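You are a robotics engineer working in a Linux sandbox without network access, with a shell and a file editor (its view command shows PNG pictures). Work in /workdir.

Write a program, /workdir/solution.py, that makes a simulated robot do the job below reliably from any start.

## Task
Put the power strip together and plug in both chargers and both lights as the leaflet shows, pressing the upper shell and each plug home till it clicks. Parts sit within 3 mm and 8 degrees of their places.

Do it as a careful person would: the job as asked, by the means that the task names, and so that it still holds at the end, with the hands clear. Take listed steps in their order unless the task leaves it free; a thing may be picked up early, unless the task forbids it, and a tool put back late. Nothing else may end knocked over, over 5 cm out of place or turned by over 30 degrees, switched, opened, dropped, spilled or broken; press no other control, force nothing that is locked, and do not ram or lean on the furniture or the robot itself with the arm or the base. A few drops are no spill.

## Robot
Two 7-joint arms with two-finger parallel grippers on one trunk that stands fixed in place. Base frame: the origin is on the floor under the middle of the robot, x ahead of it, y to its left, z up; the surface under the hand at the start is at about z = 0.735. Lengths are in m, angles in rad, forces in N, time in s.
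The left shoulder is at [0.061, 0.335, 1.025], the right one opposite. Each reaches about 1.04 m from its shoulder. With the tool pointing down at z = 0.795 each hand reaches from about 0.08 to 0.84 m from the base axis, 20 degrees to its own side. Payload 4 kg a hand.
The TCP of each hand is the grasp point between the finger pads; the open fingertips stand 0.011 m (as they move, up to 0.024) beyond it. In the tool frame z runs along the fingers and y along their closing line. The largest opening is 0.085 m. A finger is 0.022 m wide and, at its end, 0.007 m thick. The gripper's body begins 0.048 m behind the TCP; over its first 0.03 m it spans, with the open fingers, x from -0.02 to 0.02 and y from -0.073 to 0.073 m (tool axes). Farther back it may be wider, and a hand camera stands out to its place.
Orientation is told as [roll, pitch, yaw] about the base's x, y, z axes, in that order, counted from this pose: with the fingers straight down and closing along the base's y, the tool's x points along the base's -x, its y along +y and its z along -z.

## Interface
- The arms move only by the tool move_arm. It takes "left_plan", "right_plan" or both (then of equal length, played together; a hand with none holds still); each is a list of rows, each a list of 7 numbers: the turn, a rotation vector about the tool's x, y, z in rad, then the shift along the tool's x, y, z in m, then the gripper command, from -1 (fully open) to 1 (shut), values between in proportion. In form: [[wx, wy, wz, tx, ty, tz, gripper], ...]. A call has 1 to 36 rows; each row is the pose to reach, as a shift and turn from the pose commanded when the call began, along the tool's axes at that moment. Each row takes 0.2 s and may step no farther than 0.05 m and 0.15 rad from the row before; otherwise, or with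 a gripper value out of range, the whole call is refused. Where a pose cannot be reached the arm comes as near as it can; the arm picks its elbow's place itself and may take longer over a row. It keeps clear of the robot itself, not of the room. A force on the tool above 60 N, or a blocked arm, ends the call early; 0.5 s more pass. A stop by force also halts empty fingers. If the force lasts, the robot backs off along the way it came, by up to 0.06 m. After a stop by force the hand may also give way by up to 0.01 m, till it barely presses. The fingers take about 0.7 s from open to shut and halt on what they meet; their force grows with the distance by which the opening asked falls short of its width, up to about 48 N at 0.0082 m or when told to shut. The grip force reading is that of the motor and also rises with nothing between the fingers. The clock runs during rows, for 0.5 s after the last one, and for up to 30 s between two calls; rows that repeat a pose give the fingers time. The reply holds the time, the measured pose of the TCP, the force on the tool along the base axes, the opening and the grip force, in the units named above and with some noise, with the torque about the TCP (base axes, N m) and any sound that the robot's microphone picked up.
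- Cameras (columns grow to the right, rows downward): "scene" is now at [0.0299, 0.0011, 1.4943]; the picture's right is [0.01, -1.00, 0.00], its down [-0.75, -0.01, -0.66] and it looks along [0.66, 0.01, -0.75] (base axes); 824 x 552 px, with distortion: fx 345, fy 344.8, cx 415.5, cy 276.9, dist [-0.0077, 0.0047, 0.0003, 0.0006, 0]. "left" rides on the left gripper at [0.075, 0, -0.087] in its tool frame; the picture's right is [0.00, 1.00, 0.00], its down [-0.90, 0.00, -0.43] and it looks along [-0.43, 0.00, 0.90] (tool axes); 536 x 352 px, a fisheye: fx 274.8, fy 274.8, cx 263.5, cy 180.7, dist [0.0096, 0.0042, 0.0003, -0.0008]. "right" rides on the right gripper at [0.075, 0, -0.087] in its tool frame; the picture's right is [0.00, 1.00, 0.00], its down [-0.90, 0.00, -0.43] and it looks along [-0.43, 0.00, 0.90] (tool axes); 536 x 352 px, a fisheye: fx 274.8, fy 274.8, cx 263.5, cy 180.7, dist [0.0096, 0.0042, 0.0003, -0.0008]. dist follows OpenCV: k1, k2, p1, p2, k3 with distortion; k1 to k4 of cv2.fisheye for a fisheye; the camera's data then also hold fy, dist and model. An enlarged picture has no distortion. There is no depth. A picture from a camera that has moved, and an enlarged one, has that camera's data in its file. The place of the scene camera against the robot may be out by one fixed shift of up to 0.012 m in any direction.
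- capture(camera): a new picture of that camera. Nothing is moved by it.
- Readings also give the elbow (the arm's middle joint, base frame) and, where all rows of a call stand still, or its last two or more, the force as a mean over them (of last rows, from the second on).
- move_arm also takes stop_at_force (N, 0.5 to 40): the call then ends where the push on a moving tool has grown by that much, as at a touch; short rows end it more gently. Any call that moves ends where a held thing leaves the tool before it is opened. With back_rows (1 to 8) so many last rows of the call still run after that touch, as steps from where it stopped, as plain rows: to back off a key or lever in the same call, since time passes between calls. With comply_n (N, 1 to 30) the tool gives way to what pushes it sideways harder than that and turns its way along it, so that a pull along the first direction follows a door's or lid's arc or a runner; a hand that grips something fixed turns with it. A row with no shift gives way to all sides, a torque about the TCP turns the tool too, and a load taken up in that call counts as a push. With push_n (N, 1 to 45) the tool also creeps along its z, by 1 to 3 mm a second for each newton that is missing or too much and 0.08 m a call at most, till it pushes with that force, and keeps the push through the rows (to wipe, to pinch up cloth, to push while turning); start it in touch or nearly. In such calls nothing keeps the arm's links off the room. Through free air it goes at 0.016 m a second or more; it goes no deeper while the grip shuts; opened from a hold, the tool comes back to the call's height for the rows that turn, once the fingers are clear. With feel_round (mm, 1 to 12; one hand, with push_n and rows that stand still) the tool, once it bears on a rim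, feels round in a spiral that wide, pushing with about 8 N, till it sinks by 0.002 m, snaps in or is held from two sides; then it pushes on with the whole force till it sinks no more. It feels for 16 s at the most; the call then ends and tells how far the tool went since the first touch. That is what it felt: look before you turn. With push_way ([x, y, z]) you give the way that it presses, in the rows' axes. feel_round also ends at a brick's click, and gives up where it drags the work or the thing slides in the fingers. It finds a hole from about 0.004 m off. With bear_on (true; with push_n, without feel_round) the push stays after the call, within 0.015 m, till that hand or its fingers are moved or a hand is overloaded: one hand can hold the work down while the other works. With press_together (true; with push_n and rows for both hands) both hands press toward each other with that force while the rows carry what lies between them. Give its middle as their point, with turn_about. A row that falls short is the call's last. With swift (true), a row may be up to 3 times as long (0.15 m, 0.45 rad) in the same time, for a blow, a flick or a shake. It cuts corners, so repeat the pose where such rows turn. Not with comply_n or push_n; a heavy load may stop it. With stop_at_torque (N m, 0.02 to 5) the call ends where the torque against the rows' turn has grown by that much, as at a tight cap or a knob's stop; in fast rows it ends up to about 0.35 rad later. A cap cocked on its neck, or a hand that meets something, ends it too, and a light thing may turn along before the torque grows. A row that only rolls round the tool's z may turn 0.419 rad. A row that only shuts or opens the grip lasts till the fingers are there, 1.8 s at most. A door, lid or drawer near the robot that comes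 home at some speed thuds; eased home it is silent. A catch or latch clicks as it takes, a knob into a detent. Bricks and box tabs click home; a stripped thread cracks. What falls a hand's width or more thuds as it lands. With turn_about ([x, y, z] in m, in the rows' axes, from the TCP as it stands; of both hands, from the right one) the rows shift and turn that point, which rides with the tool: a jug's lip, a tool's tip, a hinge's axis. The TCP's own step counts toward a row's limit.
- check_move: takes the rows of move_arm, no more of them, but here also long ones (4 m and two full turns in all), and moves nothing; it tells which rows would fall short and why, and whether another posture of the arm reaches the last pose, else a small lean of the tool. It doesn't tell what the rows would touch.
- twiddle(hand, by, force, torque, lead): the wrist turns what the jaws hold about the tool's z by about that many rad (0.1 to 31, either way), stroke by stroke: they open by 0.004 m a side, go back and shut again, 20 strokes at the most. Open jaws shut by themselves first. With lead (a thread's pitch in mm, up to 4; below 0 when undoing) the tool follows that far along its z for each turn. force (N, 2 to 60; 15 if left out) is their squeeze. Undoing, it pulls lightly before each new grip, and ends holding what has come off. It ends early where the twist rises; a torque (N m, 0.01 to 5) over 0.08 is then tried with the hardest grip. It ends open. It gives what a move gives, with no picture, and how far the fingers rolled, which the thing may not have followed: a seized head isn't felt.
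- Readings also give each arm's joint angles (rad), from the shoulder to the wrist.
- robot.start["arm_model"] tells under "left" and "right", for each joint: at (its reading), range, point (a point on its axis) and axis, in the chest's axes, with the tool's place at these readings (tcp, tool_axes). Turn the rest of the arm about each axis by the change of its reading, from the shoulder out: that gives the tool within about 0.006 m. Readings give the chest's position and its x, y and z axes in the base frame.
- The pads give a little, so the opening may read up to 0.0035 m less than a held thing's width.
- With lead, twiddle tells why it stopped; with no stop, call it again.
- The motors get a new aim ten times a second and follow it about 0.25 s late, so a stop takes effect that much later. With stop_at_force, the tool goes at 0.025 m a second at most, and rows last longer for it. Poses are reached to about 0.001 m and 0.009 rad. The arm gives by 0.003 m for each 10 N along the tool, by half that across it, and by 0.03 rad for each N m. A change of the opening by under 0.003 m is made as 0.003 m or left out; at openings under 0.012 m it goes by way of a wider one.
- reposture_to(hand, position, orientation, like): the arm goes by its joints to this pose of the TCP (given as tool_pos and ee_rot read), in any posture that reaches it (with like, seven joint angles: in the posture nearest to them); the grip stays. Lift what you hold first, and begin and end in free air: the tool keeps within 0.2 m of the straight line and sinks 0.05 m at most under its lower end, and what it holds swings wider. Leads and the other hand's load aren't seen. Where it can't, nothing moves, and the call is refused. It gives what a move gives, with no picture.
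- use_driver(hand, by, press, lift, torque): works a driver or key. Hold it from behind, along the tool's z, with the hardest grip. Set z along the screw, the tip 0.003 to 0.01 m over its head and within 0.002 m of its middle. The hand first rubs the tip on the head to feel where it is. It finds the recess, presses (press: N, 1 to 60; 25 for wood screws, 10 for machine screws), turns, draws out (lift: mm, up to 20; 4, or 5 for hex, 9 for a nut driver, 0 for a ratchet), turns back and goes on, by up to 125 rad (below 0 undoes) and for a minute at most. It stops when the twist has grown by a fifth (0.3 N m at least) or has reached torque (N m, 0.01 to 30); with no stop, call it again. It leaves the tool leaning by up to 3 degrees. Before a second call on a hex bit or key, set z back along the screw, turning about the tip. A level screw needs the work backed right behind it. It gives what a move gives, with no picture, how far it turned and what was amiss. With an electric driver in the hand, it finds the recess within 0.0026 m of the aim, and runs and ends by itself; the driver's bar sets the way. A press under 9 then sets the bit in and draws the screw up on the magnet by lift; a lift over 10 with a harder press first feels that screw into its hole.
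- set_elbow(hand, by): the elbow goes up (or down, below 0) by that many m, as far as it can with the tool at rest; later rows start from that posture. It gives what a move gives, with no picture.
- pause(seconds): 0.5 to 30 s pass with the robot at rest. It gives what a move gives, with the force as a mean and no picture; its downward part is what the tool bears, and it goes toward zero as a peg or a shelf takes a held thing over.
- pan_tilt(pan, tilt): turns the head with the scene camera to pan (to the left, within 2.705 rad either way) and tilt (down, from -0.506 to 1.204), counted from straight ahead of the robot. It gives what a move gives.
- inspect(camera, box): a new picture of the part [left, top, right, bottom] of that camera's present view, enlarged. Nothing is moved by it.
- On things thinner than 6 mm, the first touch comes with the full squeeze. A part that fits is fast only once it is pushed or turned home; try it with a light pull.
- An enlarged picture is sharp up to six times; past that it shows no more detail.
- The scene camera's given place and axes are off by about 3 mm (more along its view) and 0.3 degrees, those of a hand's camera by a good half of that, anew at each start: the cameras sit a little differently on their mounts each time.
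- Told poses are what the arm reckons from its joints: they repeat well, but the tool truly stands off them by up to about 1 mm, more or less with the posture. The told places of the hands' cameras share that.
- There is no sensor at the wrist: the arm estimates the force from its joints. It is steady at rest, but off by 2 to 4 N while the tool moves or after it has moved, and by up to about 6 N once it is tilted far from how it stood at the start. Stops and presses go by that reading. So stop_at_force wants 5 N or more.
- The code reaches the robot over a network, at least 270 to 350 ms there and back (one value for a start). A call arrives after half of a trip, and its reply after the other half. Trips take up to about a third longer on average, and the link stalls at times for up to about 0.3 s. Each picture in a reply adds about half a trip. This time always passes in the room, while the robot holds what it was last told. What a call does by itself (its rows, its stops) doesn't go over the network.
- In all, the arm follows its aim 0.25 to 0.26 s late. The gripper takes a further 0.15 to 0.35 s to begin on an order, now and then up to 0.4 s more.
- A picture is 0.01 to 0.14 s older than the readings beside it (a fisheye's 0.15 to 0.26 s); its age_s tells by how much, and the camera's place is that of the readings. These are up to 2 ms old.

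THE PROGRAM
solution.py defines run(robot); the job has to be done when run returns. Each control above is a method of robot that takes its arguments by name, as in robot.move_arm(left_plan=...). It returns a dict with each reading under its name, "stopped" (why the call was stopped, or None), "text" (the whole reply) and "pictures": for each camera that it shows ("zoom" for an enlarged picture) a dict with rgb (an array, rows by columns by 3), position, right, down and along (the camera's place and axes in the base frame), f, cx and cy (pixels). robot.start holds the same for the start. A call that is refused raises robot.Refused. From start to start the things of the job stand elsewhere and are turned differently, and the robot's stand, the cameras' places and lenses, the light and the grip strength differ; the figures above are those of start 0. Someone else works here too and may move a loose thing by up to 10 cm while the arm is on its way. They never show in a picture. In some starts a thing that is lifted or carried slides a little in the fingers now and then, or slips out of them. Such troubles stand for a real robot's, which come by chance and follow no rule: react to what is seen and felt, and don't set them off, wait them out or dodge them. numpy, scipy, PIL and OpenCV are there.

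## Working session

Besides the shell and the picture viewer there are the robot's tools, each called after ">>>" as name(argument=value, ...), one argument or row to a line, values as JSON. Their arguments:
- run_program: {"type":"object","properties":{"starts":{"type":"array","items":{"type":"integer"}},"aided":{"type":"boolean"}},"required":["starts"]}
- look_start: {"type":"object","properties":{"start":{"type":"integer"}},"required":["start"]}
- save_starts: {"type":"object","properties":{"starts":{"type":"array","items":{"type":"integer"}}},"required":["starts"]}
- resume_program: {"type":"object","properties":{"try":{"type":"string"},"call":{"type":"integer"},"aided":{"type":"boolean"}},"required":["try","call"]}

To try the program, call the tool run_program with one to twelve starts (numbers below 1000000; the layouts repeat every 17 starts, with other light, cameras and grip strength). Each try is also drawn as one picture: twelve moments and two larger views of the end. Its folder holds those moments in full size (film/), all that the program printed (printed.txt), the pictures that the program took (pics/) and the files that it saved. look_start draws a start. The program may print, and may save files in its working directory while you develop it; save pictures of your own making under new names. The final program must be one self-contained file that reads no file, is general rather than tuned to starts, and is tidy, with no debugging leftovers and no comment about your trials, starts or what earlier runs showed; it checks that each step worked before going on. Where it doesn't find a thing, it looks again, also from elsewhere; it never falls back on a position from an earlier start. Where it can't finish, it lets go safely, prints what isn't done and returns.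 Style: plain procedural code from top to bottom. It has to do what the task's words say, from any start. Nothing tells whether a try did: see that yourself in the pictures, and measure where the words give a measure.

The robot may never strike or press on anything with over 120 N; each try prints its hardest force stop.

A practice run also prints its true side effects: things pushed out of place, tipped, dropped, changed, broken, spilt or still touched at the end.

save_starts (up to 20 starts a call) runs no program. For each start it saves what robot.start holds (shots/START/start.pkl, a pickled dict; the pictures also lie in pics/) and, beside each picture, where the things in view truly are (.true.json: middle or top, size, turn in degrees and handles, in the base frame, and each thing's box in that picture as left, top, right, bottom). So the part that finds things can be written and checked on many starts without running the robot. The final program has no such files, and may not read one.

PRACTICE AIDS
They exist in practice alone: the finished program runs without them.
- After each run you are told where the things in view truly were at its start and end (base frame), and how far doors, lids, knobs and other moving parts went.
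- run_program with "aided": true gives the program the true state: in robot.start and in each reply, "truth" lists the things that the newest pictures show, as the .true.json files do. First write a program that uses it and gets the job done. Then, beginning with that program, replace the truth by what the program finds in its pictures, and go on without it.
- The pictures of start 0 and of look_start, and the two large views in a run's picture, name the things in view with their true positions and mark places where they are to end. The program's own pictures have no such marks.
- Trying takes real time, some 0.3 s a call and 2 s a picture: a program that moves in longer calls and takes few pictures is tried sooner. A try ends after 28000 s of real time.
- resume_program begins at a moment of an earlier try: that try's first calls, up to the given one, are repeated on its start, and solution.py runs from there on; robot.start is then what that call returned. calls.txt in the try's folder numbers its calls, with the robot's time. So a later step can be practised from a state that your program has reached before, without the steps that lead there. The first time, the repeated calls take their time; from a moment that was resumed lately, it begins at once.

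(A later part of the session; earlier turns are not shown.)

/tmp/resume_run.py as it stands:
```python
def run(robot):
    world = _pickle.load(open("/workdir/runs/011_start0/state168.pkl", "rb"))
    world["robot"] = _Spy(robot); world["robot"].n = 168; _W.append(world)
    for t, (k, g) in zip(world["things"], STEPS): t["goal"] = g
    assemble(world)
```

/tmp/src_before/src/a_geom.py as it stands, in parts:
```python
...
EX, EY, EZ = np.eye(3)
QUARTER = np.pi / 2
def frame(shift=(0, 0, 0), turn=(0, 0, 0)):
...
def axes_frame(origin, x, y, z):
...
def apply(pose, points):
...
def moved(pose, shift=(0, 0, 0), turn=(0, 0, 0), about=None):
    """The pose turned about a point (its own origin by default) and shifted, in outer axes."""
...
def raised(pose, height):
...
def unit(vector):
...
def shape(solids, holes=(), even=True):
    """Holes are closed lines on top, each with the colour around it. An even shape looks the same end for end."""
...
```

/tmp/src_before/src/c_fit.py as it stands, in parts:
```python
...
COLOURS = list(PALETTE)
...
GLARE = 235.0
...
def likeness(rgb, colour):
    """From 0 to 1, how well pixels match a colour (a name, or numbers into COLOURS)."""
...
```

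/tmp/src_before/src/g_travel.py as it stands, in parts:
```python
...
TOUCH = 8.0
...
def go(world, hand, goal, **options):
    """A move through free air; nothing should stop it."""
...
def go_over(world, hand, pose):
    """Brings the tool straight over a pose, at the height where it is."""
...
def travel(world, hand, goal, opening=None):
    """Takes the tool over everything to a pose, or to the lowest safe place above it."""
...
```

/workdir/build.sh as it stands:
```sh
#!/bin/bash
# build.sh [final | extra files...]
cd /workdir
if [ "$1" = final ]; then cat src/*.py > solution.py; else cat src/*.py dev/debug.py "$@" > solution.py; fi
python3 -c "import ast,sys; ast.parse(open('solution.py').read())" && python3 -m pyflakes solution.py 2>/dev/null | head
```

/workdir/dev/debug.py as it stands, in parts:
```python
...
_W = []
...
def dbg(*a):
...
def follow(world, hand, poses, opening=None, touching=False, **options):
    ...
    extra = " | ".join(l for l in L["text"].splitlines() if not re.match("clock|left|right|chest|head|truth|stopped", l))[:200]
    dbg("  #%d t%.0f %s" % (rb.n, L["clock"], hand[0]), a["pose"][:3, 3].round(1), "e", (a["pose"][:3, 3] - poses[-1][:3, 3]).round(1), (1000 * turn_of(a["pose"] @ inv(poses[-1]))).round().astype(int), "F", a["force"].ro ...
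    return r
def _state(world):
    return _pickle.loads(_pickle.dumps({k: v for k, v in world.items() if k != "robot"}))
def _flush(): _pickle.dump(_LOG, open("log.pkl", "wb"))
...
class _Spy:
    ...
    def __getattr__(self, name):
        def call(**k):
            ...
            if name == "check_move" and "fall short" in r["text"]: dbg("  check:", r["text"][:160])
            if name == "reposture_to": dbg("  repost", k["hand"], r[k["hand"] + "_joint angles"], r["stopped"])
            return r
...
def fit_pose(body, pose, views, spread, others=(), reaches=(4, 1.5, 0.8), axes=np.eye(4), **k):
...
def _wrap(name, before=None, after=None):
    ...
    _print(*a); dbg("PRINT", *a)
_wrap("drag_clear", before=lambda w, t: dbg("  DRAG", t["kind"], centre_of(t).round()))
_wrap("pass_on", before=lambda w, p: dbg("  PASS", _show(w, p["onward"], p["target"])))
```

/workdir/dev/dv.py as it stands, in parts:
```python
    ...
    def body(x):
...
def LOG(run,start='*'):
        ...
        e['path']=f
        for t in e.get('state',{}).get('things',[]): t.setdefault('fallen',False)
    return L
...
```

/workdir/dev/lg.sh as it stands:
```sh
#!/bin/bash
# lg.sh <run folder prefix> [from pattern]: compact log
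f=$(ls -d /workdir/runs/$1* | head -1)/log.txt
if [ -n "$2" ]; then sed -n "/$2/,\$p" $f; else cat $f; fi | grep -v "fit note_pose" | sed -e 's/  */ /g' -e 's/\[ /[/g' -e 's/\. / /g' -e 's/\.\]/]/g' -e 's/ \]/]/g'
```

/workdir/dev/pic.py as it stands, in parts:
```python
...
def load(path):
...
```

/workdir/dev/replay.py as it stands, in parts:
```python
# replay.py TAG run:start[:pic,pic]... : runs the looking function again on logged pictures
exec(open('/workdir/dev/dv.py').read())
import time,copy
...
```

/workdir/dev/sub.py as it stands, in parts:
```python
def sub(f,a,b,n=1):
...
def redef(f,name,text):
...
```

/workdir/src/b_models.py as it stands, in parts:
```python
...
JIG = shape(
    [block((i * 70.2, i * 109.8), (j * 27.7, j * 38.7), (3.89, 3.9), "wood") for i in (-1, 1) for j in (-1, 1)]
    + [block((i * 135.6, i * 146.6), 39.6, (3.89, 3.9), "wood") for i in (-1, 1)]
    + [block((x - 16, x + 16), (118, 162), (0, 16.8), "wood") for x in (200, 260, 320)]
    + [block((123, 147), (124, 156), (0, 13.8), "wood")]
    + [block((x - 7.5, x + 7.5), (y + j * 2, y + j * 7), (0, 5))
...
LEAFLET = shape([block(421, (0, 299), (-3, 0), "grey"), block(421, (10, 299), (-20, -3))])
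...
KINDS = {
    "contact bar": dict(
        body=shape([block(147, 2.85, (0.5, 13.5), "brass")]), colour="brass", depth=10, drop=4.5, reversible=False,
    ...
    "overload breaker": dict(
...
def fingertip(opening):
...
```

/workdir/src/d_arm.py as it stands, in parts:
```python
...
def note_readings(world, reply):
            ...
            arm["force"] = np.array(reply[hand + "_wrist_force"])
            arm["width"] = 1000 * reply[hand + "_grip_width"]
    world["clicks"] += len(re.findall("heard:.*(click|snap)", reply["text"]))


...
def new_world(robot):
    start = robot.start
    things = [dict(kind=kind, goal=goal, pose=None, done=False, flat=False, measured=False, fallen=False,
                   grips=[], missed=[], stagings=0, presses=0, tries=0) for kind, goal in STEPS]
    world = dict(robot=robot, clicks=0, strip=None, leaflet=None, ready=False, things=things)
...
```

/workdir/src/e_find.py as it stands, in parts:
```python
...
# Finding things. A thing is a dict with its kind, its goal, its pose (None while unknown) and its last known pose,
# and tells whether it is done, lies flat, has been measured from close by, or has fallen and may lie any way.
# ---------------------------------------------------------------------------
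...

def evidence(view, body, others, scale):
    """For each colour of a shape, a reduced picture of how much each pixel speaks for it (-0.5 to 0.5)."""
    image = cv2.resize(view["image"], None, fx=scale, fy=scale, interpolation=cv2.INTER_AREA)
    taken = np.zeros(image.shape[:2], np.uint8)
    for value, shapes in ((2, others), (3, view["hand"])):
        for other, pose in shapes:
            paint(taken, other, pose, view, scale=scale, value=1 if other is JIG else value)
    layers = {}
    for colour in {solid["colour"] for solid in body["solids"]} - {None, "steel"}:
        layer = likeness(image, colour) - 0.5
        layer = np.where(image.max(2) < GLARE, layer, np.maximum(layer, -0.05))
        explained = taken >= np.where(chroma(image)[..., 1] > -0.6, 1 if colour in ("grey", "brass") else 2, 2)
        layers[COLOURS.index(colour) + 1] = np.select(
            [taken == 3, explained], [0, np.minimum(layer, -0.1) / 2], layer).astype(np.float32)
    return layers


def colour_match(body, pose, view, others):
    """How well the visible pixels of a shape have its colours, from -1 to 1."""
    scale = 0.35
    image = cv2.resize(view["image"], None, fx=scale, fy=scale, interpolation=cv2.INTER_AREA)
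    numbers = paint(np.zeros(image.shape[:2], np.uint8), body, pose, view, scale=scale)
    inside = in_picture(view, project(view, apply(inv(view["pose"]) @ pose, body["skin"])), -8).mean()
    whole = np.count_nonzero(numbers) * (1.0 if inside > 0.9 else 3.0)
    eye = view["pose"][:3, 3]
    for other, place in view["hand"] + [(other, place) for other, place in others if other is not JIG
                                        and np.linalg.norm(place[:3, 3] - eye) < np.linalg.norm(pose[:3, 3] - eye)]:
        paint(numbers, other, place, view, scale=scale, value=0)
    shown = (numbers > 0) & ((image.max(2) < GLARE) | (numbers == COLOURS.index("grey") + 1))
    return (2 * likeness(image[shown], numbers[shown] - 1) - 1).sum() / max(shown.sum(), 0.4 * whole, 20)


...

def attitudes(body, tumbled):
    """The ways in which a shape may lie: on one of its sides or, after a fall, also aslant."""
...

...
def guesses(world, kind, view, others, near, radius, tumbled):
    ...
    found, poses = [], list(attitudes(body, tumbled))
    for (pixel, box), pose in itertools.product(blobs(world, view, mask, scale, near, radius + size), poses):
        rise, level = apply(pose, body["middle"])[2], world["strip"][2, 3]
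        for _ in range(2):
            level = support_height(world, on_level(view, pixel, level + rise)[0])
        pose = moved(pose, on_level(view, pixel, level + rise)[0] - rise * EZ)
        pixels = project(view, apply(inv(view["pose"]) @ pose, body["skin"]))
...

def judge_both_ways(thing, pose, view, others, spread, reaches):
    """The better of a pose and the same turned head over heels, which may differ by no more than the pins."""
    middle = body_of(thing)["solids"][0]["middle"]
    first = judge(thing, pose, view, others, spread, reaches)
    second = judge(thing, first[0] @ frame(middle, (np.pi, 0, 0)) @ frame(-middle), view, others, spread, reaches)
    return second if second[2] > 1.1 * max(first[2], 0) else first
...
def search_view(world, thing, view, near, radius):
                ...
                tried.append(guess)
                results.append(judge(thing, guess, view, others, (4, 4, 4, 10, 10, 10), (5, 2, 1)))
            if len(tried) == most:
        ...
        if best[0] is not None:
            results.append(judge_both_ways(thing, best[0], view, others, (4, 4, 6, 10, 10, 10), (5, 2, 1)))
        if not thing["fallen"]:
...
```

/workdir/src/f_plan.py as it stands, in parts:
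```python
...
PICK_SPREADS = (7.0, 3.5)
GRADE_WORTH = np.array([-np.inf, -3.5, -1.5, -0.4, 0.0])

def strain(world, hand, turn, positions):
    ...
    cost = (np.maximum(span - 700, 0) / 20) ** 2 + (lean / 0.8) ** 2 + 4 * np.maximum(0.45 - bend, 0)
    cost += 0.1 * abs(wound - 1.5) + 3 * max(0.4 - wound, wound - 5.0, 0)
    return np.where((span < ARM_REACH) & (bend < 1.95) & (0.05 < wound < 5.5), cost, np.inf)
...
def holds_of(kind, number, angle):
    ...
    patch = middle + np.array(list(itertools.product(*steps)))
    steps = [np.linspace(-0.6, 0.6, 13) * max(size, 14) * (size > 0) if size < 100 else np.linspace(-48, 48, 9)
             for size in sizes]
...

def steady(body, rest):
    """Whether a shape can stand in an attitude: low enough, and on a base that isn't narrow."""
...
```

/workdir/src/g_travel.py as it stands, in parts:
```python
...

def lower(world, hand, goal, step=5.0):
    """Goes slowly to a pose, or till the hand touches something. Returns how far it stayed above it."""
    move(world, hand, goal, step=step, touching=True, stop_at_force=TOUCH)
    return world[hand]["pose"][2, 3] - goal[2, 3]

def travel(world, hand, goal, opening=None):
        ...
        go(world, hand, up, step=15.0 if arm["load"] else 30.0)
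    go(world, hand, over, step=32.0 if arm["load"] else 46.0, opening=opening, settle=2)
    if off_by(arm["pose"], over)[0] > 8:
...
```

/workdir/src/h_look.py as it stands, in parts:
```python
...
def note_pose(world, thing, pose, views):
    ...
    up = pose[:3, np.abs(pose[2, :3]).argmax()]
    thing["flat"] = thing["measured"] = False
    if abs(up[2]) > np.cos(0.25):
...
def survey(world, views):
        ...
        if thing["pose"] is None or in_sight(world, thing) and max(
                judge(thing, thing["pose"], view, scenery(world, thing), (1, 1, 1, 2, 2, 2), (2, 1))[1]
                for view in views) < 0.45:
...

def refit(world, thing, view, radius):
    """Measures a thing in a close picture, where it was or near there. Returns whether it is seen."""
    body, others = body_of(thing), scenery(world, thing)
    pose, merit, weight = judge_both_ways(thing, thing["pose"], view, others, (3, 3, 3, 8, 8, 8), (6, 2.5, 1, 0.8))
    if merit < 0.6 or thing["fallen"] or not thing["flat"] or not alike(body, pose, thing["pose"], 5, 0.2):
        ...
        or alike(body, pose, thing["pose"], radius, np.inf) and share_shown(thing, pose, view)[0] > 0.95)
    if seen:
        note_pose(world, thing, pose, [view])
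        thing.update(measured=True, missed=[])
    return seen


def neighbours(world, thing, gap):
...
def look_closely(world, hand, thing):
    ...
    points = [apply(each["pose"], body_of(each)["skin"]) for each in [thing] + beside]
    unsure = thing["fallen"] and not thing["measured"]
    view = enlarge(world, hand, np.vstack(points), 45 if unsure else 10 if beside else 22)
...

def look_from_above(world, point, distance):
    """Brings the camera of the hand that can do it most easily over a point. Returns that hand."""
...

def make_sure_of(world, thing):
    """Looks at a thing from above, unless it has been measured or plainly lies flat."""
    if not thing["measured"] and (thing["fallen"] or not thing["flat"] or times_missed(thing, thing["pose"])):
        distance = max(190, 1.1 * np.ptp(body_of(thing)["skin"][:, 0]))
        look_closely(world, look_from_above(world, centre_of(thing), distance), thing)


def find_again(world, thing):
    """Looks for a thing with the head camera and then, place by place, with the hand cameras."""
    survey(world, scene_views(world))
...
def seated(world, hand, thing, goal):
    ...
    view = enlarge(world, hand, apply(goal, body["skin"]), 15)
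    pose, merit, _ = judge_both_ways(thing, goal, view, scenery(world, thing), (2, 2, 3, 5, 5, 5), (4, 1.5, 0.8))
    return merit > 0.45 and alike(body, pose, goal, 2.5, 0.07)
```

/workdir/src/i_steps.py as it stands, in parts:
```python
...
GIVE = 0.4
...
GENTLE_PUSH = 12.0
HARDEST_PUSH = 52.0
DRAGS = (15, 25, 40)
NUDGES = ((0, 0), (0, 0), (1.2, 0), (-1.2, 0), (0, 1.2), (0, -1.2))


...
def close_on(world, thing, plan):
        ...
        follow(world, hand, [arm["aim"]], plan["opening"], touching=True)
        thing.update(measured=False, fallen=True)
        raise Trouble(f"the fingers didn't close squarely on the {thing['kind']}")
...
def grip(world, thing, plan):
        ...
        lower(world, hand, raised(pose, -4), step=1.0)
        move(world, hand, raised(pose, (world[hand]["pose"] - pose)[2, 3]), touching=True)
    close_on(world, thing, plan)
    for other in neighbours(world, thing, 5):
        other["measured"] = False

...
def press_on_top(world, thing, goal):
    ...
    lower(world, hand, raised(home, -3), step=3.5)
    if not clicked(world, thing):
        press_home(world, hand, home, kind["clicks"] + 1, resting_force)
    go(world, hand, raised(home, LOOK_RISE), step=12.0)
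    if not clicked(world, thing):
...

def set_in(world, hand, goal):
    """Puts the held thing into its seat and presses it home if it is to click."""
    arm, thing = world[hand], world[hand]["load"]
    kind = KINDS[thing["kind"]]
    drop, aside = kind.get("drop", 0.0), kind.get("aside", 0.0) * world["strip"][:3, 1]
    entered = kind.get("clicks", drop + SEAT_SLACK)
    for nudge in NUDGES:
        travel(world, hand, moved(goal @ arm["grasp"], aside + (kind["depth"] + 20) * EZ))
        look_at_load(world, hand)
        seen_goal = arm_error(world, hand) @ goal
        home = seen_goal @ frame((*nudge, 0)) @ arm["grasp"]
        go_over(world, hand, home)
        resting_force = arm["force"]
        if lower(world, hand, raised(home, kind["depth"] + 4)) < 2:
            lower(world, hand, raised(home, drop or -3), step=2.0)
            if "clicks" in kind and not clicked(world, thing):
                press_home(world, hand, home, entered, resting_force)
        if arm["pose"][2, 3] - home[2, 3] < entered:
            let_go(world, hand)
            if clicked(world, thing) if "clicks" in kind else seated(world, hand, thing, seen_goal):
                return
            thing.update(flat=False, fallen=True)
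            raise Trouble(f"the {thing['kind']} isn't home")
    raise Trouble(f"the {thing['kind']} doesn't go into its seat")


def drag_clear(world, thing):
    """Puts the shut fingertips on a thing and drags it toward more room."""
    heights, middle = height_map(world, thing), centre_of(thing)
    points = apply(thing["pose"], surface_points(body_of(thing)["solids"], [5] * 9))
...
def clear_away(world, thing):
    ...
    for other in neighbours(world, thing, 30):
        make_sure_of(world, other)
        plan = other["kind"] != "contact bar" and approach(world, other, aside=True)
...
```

```bash
cd /workdir && cat resume.sh dev/sub.py; ls runs/027_start66 | tr '\n' ' '
```

```text
#!/bin/bash
# resume.sh <run folder name> <call> [extra files]: builds a solution that goes on from a saved state
cd /workdir
cat > /tmp/resume_run.py <<EOT
def run(robot):
    world = _pickle.load(open("/workdir/runs/$1/state$2.pkl", "rb"))
    world["robot"] = _Spy(robot); world["robot"].n = $2; _W.append(world)
    for t, (k, g) in zip(world["things"], STEPS): t["goal"] = g
    assemble(world)
EOT
shift; shift
./build.sh /tmp/resume_run.py "$@"
def sub(f,a,b,n=1):
    f='/workdir/src/'+f+'.py' if '/' not in f else f
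    s=open(f).read(); assert s.count(a)>=1,(f,a); assert n==0 or s.count(a)==n,(f,a,s.count(a)); open(f,'w').write(s.replace(a,b))
def redef(f,name,text):
    import re
    f='/workdir/src/'+f+'.py'; s=open(f).read()
    m=re.search(r'^def '+name+r'\(.*?(?=\n\n\n|\n*\Z)',s,re.S|re.M); assert m,(f,name)
    open(f,'w').write(s[:m.start()]+text.strip('\n')+s[m.end():])
calls.txt film film.png log.pkl log.txt pics printed.txt solution.py state102.pkl state118.pkl state134.pkl state140.pkl state161.pkl state18.pkl state181.pkl state211.pkl state214.pkl state219.pkl state224.pkl state229.pkl state234.pkl state254.pkl state274.pkl state294.pkl state314.pkl state334.pkl state35.pkl state51.pkl state67.pkl state83.pkl 
```

```bash
cd /workdir && cat > resume.sh <<'E'
#!/bin/bash
# resume.sh <run folder name> <call> [extra files]: builds a solution that goes on from a saved state
cd /workdir
cat > /tmp/resume_run.py <<EOT
def new_world(robot):
    world = _pickle.load(open("/workdir/runs/$1/state$2.pkl", "rb"))
    world["robot"] = _Spy(robot); world["robot"].n = $2; _W.append(world)
    for t in world["things"]: t.setdefault("views", []); t["tries"] = 0
    return world
EOT
shift; shift
./build.sh /tmp/resume_run.py "$@"
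E
cat > dev/x_feel.py <<'E'
_press_home = press_home
def press_home(world, hand, home, entered, resting_force):
    arm = world[hand]
    if arm["load"]:
        z = arm["pose"][:3, 3].copy(); aim = arm["aim"]
        follow(world, hand, [arm["aim"]] * 2, touching=True, push_n=12, push_way=[float(n) for n in -arm["aim"][2, :3]], feel_round=5)
        dbg("FEEL gap", (arm["pose"] - home)[:3, 3], world["robot"].last["text"].split("truth")[0][-900:].replace("\n", " | "))
        follow(world, hand, [raised(arm["aim"], 3)], touching=True)
        follow(world, hand, [raised(arm["aim"], 3)], touching=True)
        arm["aim"] = arm["pose"]
    _press_home(world, hand, home, entered, resting_force)
E
./resume.sh 027_start66 181 dev/x_feel.py
```

```text
(no output)
```

>>> resume_program(
  try="027_start66",
  call=181,
  aided=true,
)

```text
start 66: the program ran to its end; ended at 641 s after 114 calls; force stops 0; side effects: none; picture: runs/028_start66/film.png
truly, at the start (base frame, m): brass contact bar middle [0.715, 0.055, 0.751], turned -90.0 degrees; brass contact bar middle [0.775, 0.055, 0.751], turned -90.0 degrees; overload breaker middle [0.58, 0.295, 0.76], turned -84.0 degrees; rocker module middle [0.59, 0.23, 0.761], turned -95.0 degrees; charging module middle [0.67, 0.285, 0.759], turned -86.0 degrees; socket insert middle [0.76, 0.28, 0.759], turned -87.0 degrees; socket insert middle [0.75, 0.2, 0.759], turned -96.0 degrees; socket insert middle [0.61, -0.175, 0.759], turned -82.0 degrees; upper shell middle [0.67, 0.365, 0.759], turned 0.0 degrees; green travel charger middle [0.552, -0.255, 0.756], turned -89.0 degrees; pink travel charger middle [0.604, -0.255, 0.756], turned 148.0 degrees; orange night light middle [0.852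, -0.263, 0.75], turned -117.0 degrees; purple stick lamp middle [0.75, -0.095, 0.777], turned -90.0 degrees; lower shell middle [0.61, 0.04, 0.75], turned -90.0 degrees; blue work board middle [0.67, 0.04, 0.748], turned -90.0 degrees; teal pyjama shorts middle [0.735, 0.12, 0.635], its own corners (two of the hem, then the upper outer ends) [[0.497, 0.437, 0.639], [0.497, -0.197, 0.639], [0.977, -0.079, 0.639], [0.976, 0.315, 0.644]], the middle of its top edge [0.977, 0.12, 0.635], 100% lying open
truly, at the end (base frame, m): brass contact bar middle [0.602, 0.027, 0.755], turned -90.0 degrees; brass contact bar middle [0.621, 0.028, 0.755], turned -90.0 degrees; overload breaker middle [0.611, 0.145, 0.764], turned -90.0 degrees; rocker module middle [0.61, 0.118, 0.765], turned -90.0 degrees; charging module middle [0.611, -0.067, 0.763], turned -90.0 degrees; socket insert middle [0.61, 0.077, 0.763], turned -90.0 degrees; socket insert middle [0.611, 0.028, 0.763], turned -90.0 degrees; socket insert middle [0.611, -0.02, 0.763], turned -90.0 degrees; upper shell middle [0.611, 0.041, 0.763], turned -90.0 degrees; green travel charger middle [0.609, 0.077, 0.791], turned -90.0 degrees; pink travel charger middle [0.612, 0.029, 0.791], turned -90.0 degrees; orange night light middle [0.611, -0.019, 0.793], turned -90.0 degrees; purple stick lamp middle [0.612, -0.067, 0.798], turned -92.0 degrees
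The power strip is together and all four plugs have clicked home.
```

```bash
cd /workdir && dev/lg.sh 028_start66 | grep -A14 "LOAD" | grep -v "fit \|pic \|^--\|PLAN\|==\|LOOK" | cut -c1-330 | sed -e 's/\[-*[0-9.e-]*, [-0-9.e]*, [-0-9.e]*\]//' | grep -v "^FEEL" | head -70; grep FEEL runs/028_start66/log.txt | head -1 | cut -c1-1000
```

```text
 LOAD [610.7 77.9 820.7] tilt 4 /0 err [-0.3 2.9 -5.3] None
 #193 t382 r [610 60.6 862] e [-0.3 -0.2 -0.3] [0 -3 -1] F [0 -1 -1] w36.0 50N 
 #194 t383 r [609.9 60.6 850.6] e [-0.4 -0.2 -0.6] [0 -1 -2] F [1 -1 1] w36.0 50N 8.0 
 #195 t386 r [610 60.7 842.2] e [-0.3 -0.1 13] [0 -1 -2] F [-1 0 2] w36.0 50N 8.0 STOP row 8 (right hand): touch; the 
 #196 t391 r [607.3 64 828.1] e [-3 3.2 -14.1] [11 -12 1] F [0 0 1] w36.0 50N 12  5 STOP row 2 (right hand): it sank and bears again, or is held from two sides; the com the right tool went since the first touch: [-0.003, 0.003, -0.0143] | heard: snap
 #197 t393 r [606.9 63.7 828.8] e [-3.4 2.9 -16.4] [9 -10 2] F [1 0 -4] w36.0 50N 
 #198 t394 r [606.9 64.6 833.3] e [-3.4 3.8 -14.9] [11 -10 3] F [0 0 -6] w36.0 50N 
 #199 t395 r [607.4 64 828.5] e [0.7 -0.6 0.4] [-1 0 -2] F [1 -2 -2] w36.0 50N 
 #200 t397 r [607.8 64 828.2] e [1 -0.4 5.3] [1 2 -1] F [-1 -3 5] w36.0 50N 
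 #201 t399 r [607.7 64.1 828.3] e [0.8 -0.5 0.1] [0 0 -3] F [1 -1 -2] w36.0 50N 
 #202 t400 r [607.8 64.6 829.2] e [0.9 0 1] [0 0 -3] F [0 0 -1] w42.8 0N 
 #203 t402 r [607 64 874.6] e [0.1 -0.6 0.4] [0 0 -1] F [-1 0 -3] w42.8 0N 
 LOAD [610.2 27.3 825.7] tilt 0 /0 err [0.2 0.3 -1.3] None
 #216 t433 r [610.5 10.7 840.5] e [0.5 0.2 0.7] [5 -2 -3] F [-1 -1 -2] w36.0 50N 
 #217 t435 r [610 9.9 823.9] e [0 -0.6 0.3] [-4 -2 -4] F [0 -1 0] w36.0 50N 8.0 
 #218 t438 r [610.8 10.9 810.3] e [0.8 0.4 8.7] [-2 -2 -1] F [0 0 0] w36.0 50N 8.0 STOP row 11 (right hand): touch; the 
 #219 t456 r [611.9 11.2 807.8] e [1.9 0.7 -2.5] [3 1 18] F [0 0 3] w36.0 50N 12  5 the right tool went since the first touch: [0.0015, 0.0005, -0.0025]
 #220 t457 r [611.4 11.1 807.9] e [1.4 0.6 -5.4] [1 0 19] F [2 0 0] w36.0 49N 
 #221 t458 r [611.2 10.9 807.8] e [1.2 0.4 -8.5] [-3 -3 20] F [2 1 -5] w36.0 49N 
 #222 t460 r [611.6 10.4 807.6] e [-0.3 -1 5] [0 2 3] F [1 -3 1] w36.0 50N 
 #223 t461 r [611.5 10.4 807.7] e [-0.7 -0.5 10.3] [6 2 3] F [-1 -5 9] w36.0 50N 
 #224 t463 r [611.7 10.4 804.8] e [-0.3 0.3 12.6] [11 0 4] F [-2 -4 12] w36.0 50N heard: snap
 #225 t465 r [611.2 10.9 805.3] e [0 0 0.5] [-3 -2 -1] F [3 -1 -6] w36.0 50N 
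 #226 t467 r [611.4 11 805] e [0.2 0.1 0.2] [-3 -1 -8] F [1 0 -1] w42.8 0N 
 LOAD [560.5 -260.3 807.8] tilt 90 /90 err [-0.5 -0.3 -0.2] None
 #242 t511 r [563.3 -257 818.8] e [-0 -0.1 -0] [2 2 -1] F [1 1 0] w58.7 42N 
 #243 t516 r [564 -256.7 770.3] e [0.7 0.3 10.1] [-1 2 0] F [0 2 1] w58.7 41N 8.0 STOP row 20 (right hand): touch; the 
 #244 t518 r [564 -256.7 770.3] e [0.7 0.3 0] [-1 2 0] F [0 2 1] w65.9 0N 
 #245 t519 r [563.2 -256.8 814.8] e [-0.1 0.2 -0.5] [0 0 0] F [1 1 0] w65.9 0N 
 #247 t525 r [552.9 -251.8 818.4] e [-0.2 0.4 -0.2] [2 5 -3] F [1 0 -1] w50.0 0N 
 #249 t527 r [553.7 -252.1 804.2] e [-0.2 -0.2 -0.9] [0 0 5] F [0 1 0] w50.0 0N 
 #250 t530 r [554.4 -252.4 773.5] e [0.5 -0.5 -0.1] [0 0 5] F [0 0 1] w50.0 0N 8.0 
 #251 t532 r [554.2 -252.5 773.7] e [0.3 -0.6 0.1] [0 0 0] F [1 0 1] w36.0 50N 
 LOAD [611 -20.3 827.1] tilt 0 /0 err [-0 -0.3 0.1] None
 #256 t542 r [610.9 -33.7 837] e [0.5 0.6 -0.1] [-2 5 1] F [-1 -2 -2] w36.0 50N 
 #257 t544 r [610.5 -34.8 820.6] e [0.1 -0.5 -0.3] [-2 5 -1] F [-1 -1 0] w36.0 50N 8.0 
 #258 t546 r [611 -34.6 810.1] e [0.6 -0.3 11.2] [-5 6 1] F [0 0 -4] w36.0 50N 8.0 STOP row 9 (right hand): touch; the 
 #259 t564 r [609.4 -34.8 807] e [-1 -0.5 -3.1] [27 -32 -9] F [3 -9 5] w36.0 50N 12  5 the right tool went since the first touch: [-0.0017, -0.0003, -0.0018]
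 #260 t565 r [609.2 -34.7 807] e [-1.2 -0.4 -6.1] [25 -33 -8] F [3 -7 1] w36.0 50N 
 #261 t566 r [608.8 -34.9 807.2] e [-1.6 -0.6 -8.9] [20 -32 -11] F [4 -6 -4] w36.0 50N 
 #262 t568 r [608.9 -35 807] e [-1.1 1 5] [5 1 3] F [1 -7 4] w36.0 50N 
 #263 t570 r [609 -35.3 806.9] e [-1.5 2 10.1] [13 1 5] F [-1 -8 12] w36.0 50N 
 #264 t572 r [608.6 -35.4 806.1] e [-1.9 3.4 14.5] [19 -2 5] F [0 -7 18] w36.0 50N 
 #265 t574 r [608.9 -35.2 802.4] e [-1.7 4.9 16] [23 -3 5] F [-2 -5 22] w36.0 50N heard: snap
 #266 t575 r [608.8 -34.5 802.8] e [0 0.4 0.4] [1 0 0] F [3 -7 -1] w36.0 51N 
 LOAD [610.6 -67.8 827.5] tilt 0 /0 err [0.6 0.2 -1.5] None
 #280 t600 r [604.4 -68.2 854.7] e [-0.1 -0.6 0.1] [-2 2 5] F [0 0 0] w10.1 51N 
 #281 t602 r [604.4 -68 838.9] e [-0.1 -0.4 -0] [-2 3 5] F [0 1 1] w10.1 50N 8.0 
 #282 t604 r [604.6 -67.9 830.1] e [0.1 -0.3 9.2] [-2 -4 4] F [1 0 -2] w10.1 51N 8.0 STOP row 8 (right hand): touch; the 
 #283 t622 r [606.8 -66.6 828.8] e [2.3 1 -1.3] [0 5 -20] F [-6 0 9] w10.1 51N 12  5 the right tool went since the first touch: [0.0016, 0.0007, -0.0008]
 #284 t623 r [607.1 -66.6 828.9] e [2.6 1 -4.2] [-2 5 -20] F [-5 0 5] w10.1 51N 
 #285 t624 r [607.3 -67.5 829.2] e [2.8 0.1 -6.9] [1 3 -20] F [-2 3 0] w10.1 51N 
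 #286 t626 r [607.4 -67.3 828.8] e [0.8 -0.6 4.8] [-3 0 -2] F [-5 1 7] w10.1 50N 
 #287 t628 r [607.3 -67.1 828.5] e [2 -0.6 9.7] [-3 -5 -2] F [-6 -1 14] w10.1 51N 
 #288 t630 r [607.5 -66.6 827.1] e [3.6 -0.1 13.5] [-3 -14 -3] F [-4 -2 20] w10.1 51N 
 #289 t632 r [607 -66.6 823] e [4.2 0.3 14.6] [-1 -16 -2] F [-2 -2 21] w10.1 51N heard: snap
 #290 t633 r [608.2 -67 823.6] e [0.9 0.5 0.6] [1 0 -2] F [-2 0 2] w10.1 51N 
FEEL gap [-2.98  3.18 -4.13] 11] | left_grip_width: 0.0612 | left_gripper_force: 0.2 | left_joint angles: [-0.44, 0.157, 0.003, 1.841, 0.0, 1.14, 2.388] | left_elbow: [0.1179, 0.3628, 1.44] | right_tool_pos: [0.6073, 0.064, 0.8281] | right_ee_rot: [0.014, 0.723, -1.559] | right_wrist_force: [0.5, 0.3, 0.6] | right_mean force: [-0.31, -0.84, 6.6] | right_torque: [0.13, -0.12, -0.03] | right_grip_width: 0.036 | right_gripper_force: 50.2 | right_joint angles: [0.026, 1.052, -0.613, 1.332, -0.278, 0.623, 1.491] | right_elbow: [0.4239, -0.327, 1.2359] | right joints allow a turn about the tool's z of: [5.061, -2.443] | the right tool went since the first touch: [-0.003, 0.003, -0.0143] | chest position: [0.0001, 0.0, 1.0249] | chest axes: [[1.0, 0.0, 0.0], [0.0, 1.0, 0.0], [0.0, 0.0, 1.0]] | head pan, tilt: [0.04, 0.675] | heard: snap | stopped in row 2 (right hand): it sank and bears again, or is held from two sides; the commanded pose is now the measured one
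```

```bash
cd /workdir && cp -r src /tmp/src_027
cat > /tmp/e1.py <<'E'
exec(open('/workdir/dev/sub.py').read())
# --- finder: things that lie on other things
redef('e_find','evidence','''
def evidence(view, body, others, scale):
    """For each colour of a shape, a reduced picture of how much each pixel speaks for it (-0.5 to 0.5).

    Pixels that show another known thing, in that thing's colours, speak against it; those of the hand don't count.
    """
    image = cv2.resize(view["image"], None, fx=scale, fy=scale, interpolation=cv2.INTER_AREA)
    likenesses = {colour: likeness(image, colour) for colour in COLOURS}
    covered, explained, unseen = (np.zeros(image.shape[:2], np.uint8) for _ in range(3))
    for other, pose in others:
        patch = paint(np.zeros_like(covered), other, pose, view, scale=scale, value=1)
        own = np.max([likenesses[colour] for colour in colours_of(other) | {"grey"}], 0)
        covered |= patch * (other is not JIG)
        explained |= patch * ((own > 0.1) | (other is LEAFLET))
    for other, pose in view["hand"]:
        paint(unseen, other, pose, view, scale=scale, value=1)
    layers = {}
    for colour in colours_of(body):
        layer = likenesses[colour] - 0.5
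        layer = np.where(image.max(2) < GLARE, layer, np.maximum(layer, -0.05))
        layers[COLOURS.index(colour) + 1] = np.select(
            [unseen > 0, explained | covered * (layer < 0) > 0], [0, np.minimum(layer, -0.1) / 2], layer).astype(np.float32)
    return layers
''')
sub('e_find','def evidence(view','''def colours_of(body):
    return {solid["colour"] for solid in body["solids"]} - {None, "steel"}


def evidence(view''')
sub('e_find','''    eye = view["pose"][:3, 3]
    for other, place in view["hand"] + [(other, place) for other, place in others if other is not JIG
                                        and np.linalg.norm(place[:3, 3] - eye) < np.linalg.norm(pose[:3, 3] - eye)]:
        paint(numbers, other, place, view, scale=scale, value=0)
''','''    eye, middle = view["pose"][:3, 3], apply(pose, body["middle"])
    in_front = [(other, place) for other, place in others if other is not JIG
                and np.linalg.norm(place[:3, 3] - eye) < np.linalg.norm(pose[:3, 3] - eye)
                and apply(place, other["skin"])[:, 2].max() > middle[2]]
    for other, place in view["hand"] + in_front:
        paint(numbers, other, place, view, scale=scale, value=0)
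''')
sub('e_find','''    for (pixel, box), pose in itertools.product(blobs(world, view, mask, scale, near, radius + size), poses):
        rise, level = apply(pose, body["middle"])[2], world["strip"][2, 3]
        for _ in range(2):
            level = support_height(world, on_level(view, pixel, level + rise)[0])
        pose = moved''','''    spots = [(pixel, box, level) for pixel, box in blobs(world, view, mask, scale, near, radius + size)
             for level in levels_under(world, view, pixel)]
    for (pixel, box, level), pose in itertools.product(spots, poses):
        rise = apply(pose, body["middle"])[2]
        pose = moved''')
sub('e_find','def attitudes(','''def levels_under(world, view, pixel):
    """The heights of what a thing that shows at a pixel may lie on."""
    return {support_height(world, on_level(view, pixel, world["strip"][2, 3] + rise)[0]) for rise in (5, 20, 45)}


def attitudes(''')
# --- judging over several views
redef('e_find','judge','''
def judge(thing, pose, views, others, spread, reaches=(4, 1.5, 0.8)):
    """The fitted pose, its merit (about 1 if true, under 0.5 if false) and the weight of its evidence.

    Upright poses weigh more, unless the thing has fallen and is seen from close by.
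    """
    pose, edges, support = fit_pose(body_of(thing), pose, views, spread, others, reaches)
    colours = max(0.0, 0.2 + 0.8 * np.mean([colour_match(body_of(thing), pose, view, others) for view in views]))
    upright = 0.03 if thing["fallen"] and views[0]["hand"] else 0.3
    return pose, np.sqrt(2.2 * edges * colours), support * colours * (1 + upright * pose[2, 2])
''')
sub('e_find','def judge_both_ways(thing, pose, view,','def judge_both_ways(thing, pose, views,')
sub('e_find','judge(thing, pose, view, others, spread, reaches)\n    second','judge(thing, pose, views, others, spread, reaches)\n    second')
sub('e_find','frame(-middle), view, others','frame(-middle), views, others')
sub('e_find','judge(thing, guess, view, others','judge(thing, guess, [view], others')
sub('e_find','judge_both_ways(thing, best[0], view, others','judge_both_ways(thing, best[0], [view], others')
sub('e_find','''and tells whether it is done, lies flat, has been measured from close by, or has fallen and may lie any way.''',
 '''the close pictures that show it as it lies now, and whether it is done, lies flat, or has fallen and may lie any way.''')
sub('h_look','judge(thing, thing["pose"], view, scenery','judge(thing, thing["pose"], [view], scenery')
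sub('h_look','judge_both_ways(thing, thing["pose"], view, others','judge_both_ways(thing, thing["pose"], [view], others')
sub('h_look','judge_both_ways(thing, goal, view, scenery','judge_both_ways(thing, goal, [view], scenery')
sub('h_look','thing["flat"] = thing["measured"] = False','thing.update(flat=False, views=[])')
sub('h_look','''    if seen:
        note_pose(world, thing, pose, [view])
        thing.update(measured=True, missed=[])
    return seen
''','''    if seen:
        pose, views = agreed(thing, pose, weight, view, others)
        note_pose(world, thing, pose, [view])
        thing.update(views=views, missed=[])
    return seen
''')
sub('h_look','def refit(','''def agreed(thing, pose, weight, view, others):
    """The pose that suits a thing's earlier pictures and a new one, and the pictures that bear it out.

    If none suits them all, the thing has moved, and the pose from the new picture stands.
    """
    views = [view] + thing["views"][:2]
    if thing["views"]:
        joint = max((judge_both_ways(thing, start, views, others, (4, 4, 6, 20, 20, 20), (6, 3, 1.5, 1))
                     for start in (pose, thing["pose"])), key=lambda fit: fit[2])[0]
        joint, _, borne_out = judge(thing, joint, [view], others, (1, 1, 0.5, 1, 1, 1), (1.5, 0.8))
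        if borne_out > 0.65 * weight:
            return joint, views
    return pose, [view]


def refit(''')
sub('h_look','unsure = thing["fallen"] and not thing["measured"]','unsure = thing["fallen"] and not thing["views"]')
redef('h_look','look_from_above','''
def look_from_above(world, point, distance, thing=None):
    """Brings the camera of the hand that can do it most easily over a point. Returns that hand.

    If a thing is given, the camera sees it from another side than in its newest picture.
    """
    options = []
    for hand, yaw, lean in itertools.product(HANDS, np.arange(0.3, 3.4, 0.5), (0, 0.35, 0.7)):
        outward = unit((point - world[hand]["shoulder"]) * (1, 1, 0))
        pose = tool_pose((0, 0, 0), SIDE[hand] * yaw, lean * np.cross(outward, EZ))
        camera = pose @ world[hand]["mount"]
        pose[:3, 3] = point - apply(camera, (0, 0, distance))
        cost = strain(world, hand, pose[:3, :3], pose[None, :3, 3])[0] + 2 * camera[2, 2]
        if thing:
            earlier = unit(point - thing["views"][0]["pose"][:3, 3])
            cost -= 10 * min(0.55, abs(np.cross(earlier, camera[:3, 2]) @ thing["pose"][:3, 0]))
        options.append((cost + off_by(pose, world[hand]["pose"])[0] / 1000, hand, pose))
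    cost, hand, pose = min(options, key=lambda option: option[0])
    if np.isinf(cost):
        raise Trouble("neither hand reaches a place to look from")
    travel(world, hand, pose, FULL_OPENING)
    return hand
''')
redef('h_look','make_sure_of','''
def make_sure_of(world, thing):
    """Looks at a thing from above, unless it has been measured or plainly lies flat; after a fall, from two sides."""
    if not thing["views"] and (thing["fallen"] or not thing["flat"] or times_missed(thing, thing["pose"])):
        distance = max(190, 1.1 * np.ptp(body_of(thing)["skin"][:, 0]))
        look_closely(world, look_from_above(world, centre_of(thing), distance), thing)
        if thing["fallen"]:
            look_closely(world, look_from_above(world, centre_of(thing), distance, thing), thing)
''')
sub('d_arm','flat=False, measured=False, fallen=False,\n                   grips=[]','flat=False, fallen=False,\n                   views=[], grips=[]')
sub('i_steps','measured=False','views=[]',0)
sub('i_steps','other["measured"] = False','other["views"] = []')
# --- elbow
sub('d_arm','''            arm["width"] = 1000 * reply[hand + "_grip_width"]
''','''            arm["width"] = 1000 * reply[hand + "_grip_width"]
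            arm["elbow"] = 1000 * np.array(reply[hand + "_elbow"])
''')
sub('g_travel','''    go(world, hand, over, step=32.0''','''    if arm["elbow"][2] < arm["shoulder"][2]:
        note_readings(world, world["robot"].set_elbow(hand=hand, by=0.3))
    go(world, hand, over, step=32.0''')
sub('f_plan','''    cost += 0.1 * abs(wound - 1.5) + 3 * max(0.4 - wound, wound - 5.0, 0)''','''    cost += 0.1 * abs(wound - 1.5) + 3 * max(0.4 - wound, wound - 5.0, 0) + np.maximum(430 - span, 0) / 40''')
# --- seating
sub('i_steps','''DRAGS = (15, 25, 40)
NUDGES = ((0, 0), (0, 0), (1.2, 0), (-1.2, 0), (0, 1.2), (0, -1.2))
''','')
sub('i_steps','HARDEST_PUSH = 52.0','FIRM_PUSH = 29.0\nHARDEST_PUSH = 52.0')
redef('i_steps','press_home','''
def press_home(world, hand, thing, home, resting_force, most=HARDEST_PUSH):
    """Pushes straight down, harder and harder, till the thing clicks; but gently while it is high over its place."""
    arm, start = world[hand], world[hand]["aim"]
    if clicked(world, thing) or "clicks" not in KINDS[thing["kind"]]:
        return
    for _ in range(12):
        force, gap = arm["force"] - resting_force, height_over(world, hand, home)
        wanting = (most if gap < KINDS[thing["kind"]]["clicks"] else GENTLE_PUSH) - force[2]
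        if clicked(world, thing) or wanting < 3 or gap < -4:
            break
        step = GIVE * (force * (0.6, 0.6, 0) - min(PUSH_STEP, wanting) * EZ)
        if move(world, hand, moved(arm["aim"], step), step=1.5, settle=1, touching=True):
            break
    move(world, hand, raised(start, height_over(world, hand, start)), step=4.0, touching=True)


def feel_for_seat(world, hand):
    """Lets the tool feel round, with a light push straight down, till what it holds sinks into its seat."""
    arm = world[hand]
    follow(world, hand, [arm["aim"]] * 2, touching=True, feel_round=5, push_n=GENTLE_PUSH,
           push_way=(-arm["aim"][2, :3]).tolist())
    arm["aim"] = arm["pose"]
''')
sub('i_steps','''    if not clicked(world, thing):
        press_home(world, hand, home, kind["clicks"] + 1, resting_force)
''','''    press_home(world, hand, thing, raised(home, 1), resting_force)
''')
redef('i_steps','set_in','''
def set_in(world, hand, goal):
    """Puts the held thing into its seat and presses it home if it is to click."""
    arm, thing = world[hand], world[hand]["load"]
    kind = KINDS[thing["kind"]]
    drop, aside = kind.get("drop", 0.0), kind.get("aside", 0.0) * world["strip"][:3, 1]
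    entered = kind.get("clicks", drop + SEAT_SLACK)
    for _ in range(3):
        travel(world, hand, moved(goal @ arm["grasp"], aside + (kind["depth"] + 20) * EZ))
        look_at_load(world, hand)
        seen_goal = arm_error(world, hand) @ goal
        home = seen_goal @ arm["grasp"]
        go_over(world, hand, home)
        resting_force = arm["force"]
        if lower(world, hand, raised(home, kind["depth"] + 4)) > 2:
            continue
        lower(world, hand, raised(home, drop or -3), step=2.0)
        press_home(world, hand, thing, home, resting_force, FIRM_PUSH)
        if not clicked(world, thing) and height_over(world, hand, home) > min(entered, 0.6 * kind["depth"]):
            feel_for_seat(world, hand)
        press_home(world, hand, thing, home, resting_force)
        if height_over(world, hand, home) < entered:
            let_go(world, hand)
            if clicked(world, thing) if "clicks" in kind else seated(world, hand, thing, seen_goal):
                return
            thing.update(flat=False, fallen=True)
            raise Trouble(f"the {thing['kind']} isn't home")
    raise Trouble(f"the {thing['kind']} doesn't go into its seat")
''')
sub('g_travel','def lower(','''def height_over(world, hand, pose):
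    return world[hand]["pose"][2, 3] - pose[2, 3]


def lower(''')
sub('g_travel','    return world[hand]["pose"][2, 3] - goal[2, 3]','    return height_over(world, hand, goal)')
sub('i_steps','raised(pose, (world[hand]["pose"] - pose)[2, 3])','raised(pose, height_over(world, hand, pose))')
# --- shoving
sub('f_plan','np.linspace(-48, 48, 9)','np.linspace(-60, 60, 11)')
sub('f_plan','def steady(','''def pushing_pose(world, heights, points, way, distance):
    """The hand, and the pose of its shut fingers, that can best push points along a level way; None if none can."""
    fingers = surface_points(finger_solids(0.0)[:2], (1.2, 1.2))
    fingers, aside = fingers[fingers[:, 2] > fingertip(0) - 16], np.cross(EZ, way)
    back = points[points @ way < (points @ way).min() + 4]
    path, options = np.arange(0, distance + 10, 3)[:, None, None] * way, []
    for hand, quarters, lean in itertools.product(HANDS, range(4), (0, 0.3, 0.6)):
        outward = unit((back[0] - world[hand]["shoulder"]) * (1, 1, 0))
        turn = tool_pose((0, 0, 0), np.arctan2(way[1], way[0]) + quarters * QUARTER,
                         lean * np.cross(outward, EZ))[:3, :3]
        tips, low = fingers @ turn.T, underside(hand_points(0, 0.0) @ turn.T)
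        for offset in range(-12, 13, 2):
            start = back.mean(0) + offset * aside - fingertip(0) * turn[:, 2]
            start -= way * (((start + tips) @ way).max() - (back @ way).min() + 4)
            start[2] -= headroom(heights, (start + low + path).reshape(-1, 3))
            gaps = KDTree((start + tips) @ np.c_[aside, EZ]).query(back @ np.c_[aside, EZ])[0]
            cost = strain(world, hand, turn, start + path[[0, -1], 0]).max() - 8 * min(0.5, (gaps < 1).mean())
            if (gaps < 1).mean() > 0.15 and np.isfinite(cost):
                options.append((cost + abs(offset) / 20, hand, axes_frame(start, *turn.T)))
    return min(options, key=lambda option: option[0])[1:] if options else None


def pushing_plan(world, thing):
    """The shortest push along one of a thing's level axes after which it can be gripped: hand, pose and shift."""
    heights, maps, pose = height_map(world, thing), graded_maps(world, thing), thing["pose"]
    points = apply(pose, surface_points(body_of(thing)["solids"], [1.5] * 9))
    core = points[np.linalg.norm(points - centre_of(thing), axis=1) < 25]
    ways = [sign * unit(axis * (1, 1, 0)) for axis in pose[:3, :3].T if abs(axis[2]) < 0.5 for sign in (1, -1)]
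    for distance, way in itertools.product(range(20, 130, 15), ways):
        free = min(headroom(heights, points + part * way) for part in range(0, distance + 10, 4))
        borne = headroom(heights, core + (distance + 10) * way) < headroom(heights, core) + 3
        if free > min(0, headroom(heights, points)) - 2.5 and borne and any(
                pick["worth"].max() > LEAST_WORTH for pick in picks_for(
                    world, thing["kind"], moved(pose, (distance - 8) * way), maps)):
            pusher = pushing_pose(world, widened(heights, 2, 1.0), points, way, distance)
            if pusher:
                return (*pusher, distance * way)
    raise Trouble(f"there is no way to grip the {thing['kind']}")


def steady(''')
sub('f_plan','GRADE_WORTH = ','LEAST_WORTH = -8.0\nGRADE_WORTH = ')
redef('i_steps','drag_clear','''
def push_clear(world, thing):
    """Pushes a thing with the shut fingertips to where it can be gripped."""
    hand, start, shift = pushing_plan(world, thing)
    travel(world, hand, raised(start, 30), 0.0)
    thing.update(pose=moved(thing["pose"], shift), fallen=True, views=[], grips=[])
    if lower(world, hand, start, step=3.0) < 2:
        move(world, hand, moved(start, shift + 4 * unit(shift)), step=4.0, touching=True, stop_at_force=TOUCH)
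    go(world, hand, moved(world[hand]["aim"], LOOK_RISE * EZ - 10 * unit(shift)), step=12.0)
''')
sub('i_steps','    drag_clear(world, thing)','    push_clear(world, thing)')
sub('/workdir/dev/debug.py','''_wrap("drag_clear", before=lambda w, t: dbg("  DRAG", t["kind"], centre_of(t).round()))''','''_wrap("pushing_plan", after=lambda r, dt, w, t: dbg("  PUSH", t["kind"], centre_of(t).round(), r[0], "tip", apply(r[1], (0, 0, 24.6)).round(1), "shift", r[2].round(), "%.1fs" % dt))
_wrap("agreed", after=lambda r, dt, t, p, *a: t["views"] and dbg("  AGREED", len(r[1]), "moved %.1f mm %.2f rad" % off_by(p, r[0])))''')
sub('/workdir/dev/debug.py','''    return _pickle.loads(_pickle.dumps({k: v for k, v in world.items() if k != "robot"}))''','''    return _pickle.loads(_pickle.dumps(dict({k: v for k, v in world.items() if k != "robot"}, things=[dict(t, views=[]) for t in world["things"]])))''')
sub('/workdir/dev/debug.py','''L[hand + "_gripper_force"]), *options.values(),''','''L[hand + "_gripper_force"]), "ELBOW %.0f" % a["elbow"][2] if a["elbow"][2] < 1100 else "", *[("feel" if k == "feel_round" else v) for k, v in options.items() if k != "push_way"],''')
sub('/workdir/dev/debug.py','''            if name == "reposture_to"''','''            if name == "set_elbow": dbg("  SET_ELBOW", r[k["hand"] + "_elbow"], r["stopped"])
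            if name == "reposture_to"''')
sub('/workdir/dev/dv.py',"t.setdefault('fallen',False)","t.setdefault('views',[])")
E
python3 /tmp/e1.py && grep -n "measured" src/*.py | cut -c1-140; ./build.sh; sed -n 30,60p dev/replay.py
```

```text
src/d_arm.py:77:    In free air the measured pose corrects the aim; while touching it doesn't, since the arm gives.
src/h_look.py:226:    """Looks at a thing from above, unless it has been measured or plainly lies flat; after a fall, from two sides."""
    tag=sys.argv[1]; ims=[]
    for name,e in entries(sys.argv[2:],tag):
        w=copy.deepcopy(e['state']); v=view_of(e); enlarge=lambda *a,**k: v; FITS.clear(); h=e['camera']; t0=time.time()
        try:
            if tag=='look_at_load':
                t=w[h]['load']; look_at_load(w,h); print(squeeze(f"{name} {t['kind']} {vs_truth(t,e)} | "+' | '.join(FITS)))
            if tag=='look_closely':
                who,kind,p0,_=e['fits'][0]
                t=min([t for t in w['things'] if t['kind']==kind and t['pose'] is not None],key=lambda t:off_by(t['pose'],p0)[0])
                look_closely(w,h,t); print(squeeze(f"{name} {t['kind']} {vs_truth(t,e)} {t['flat']} {len(FITS)} fits {time.time()-t0:.1f}s"))
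            ims.append(draw(v,[(body_of(t),t['pose'])],cv2.imread(e['path']),covers_in(v,[])))
        except Trouble as x: print(name,'TROUBLE',x,FITS[:3]); ims.append(cv2.imread(e['path']))
    if len(ims)<=12: mont(ims,min(3,len(ims)),scale=0.9)
```

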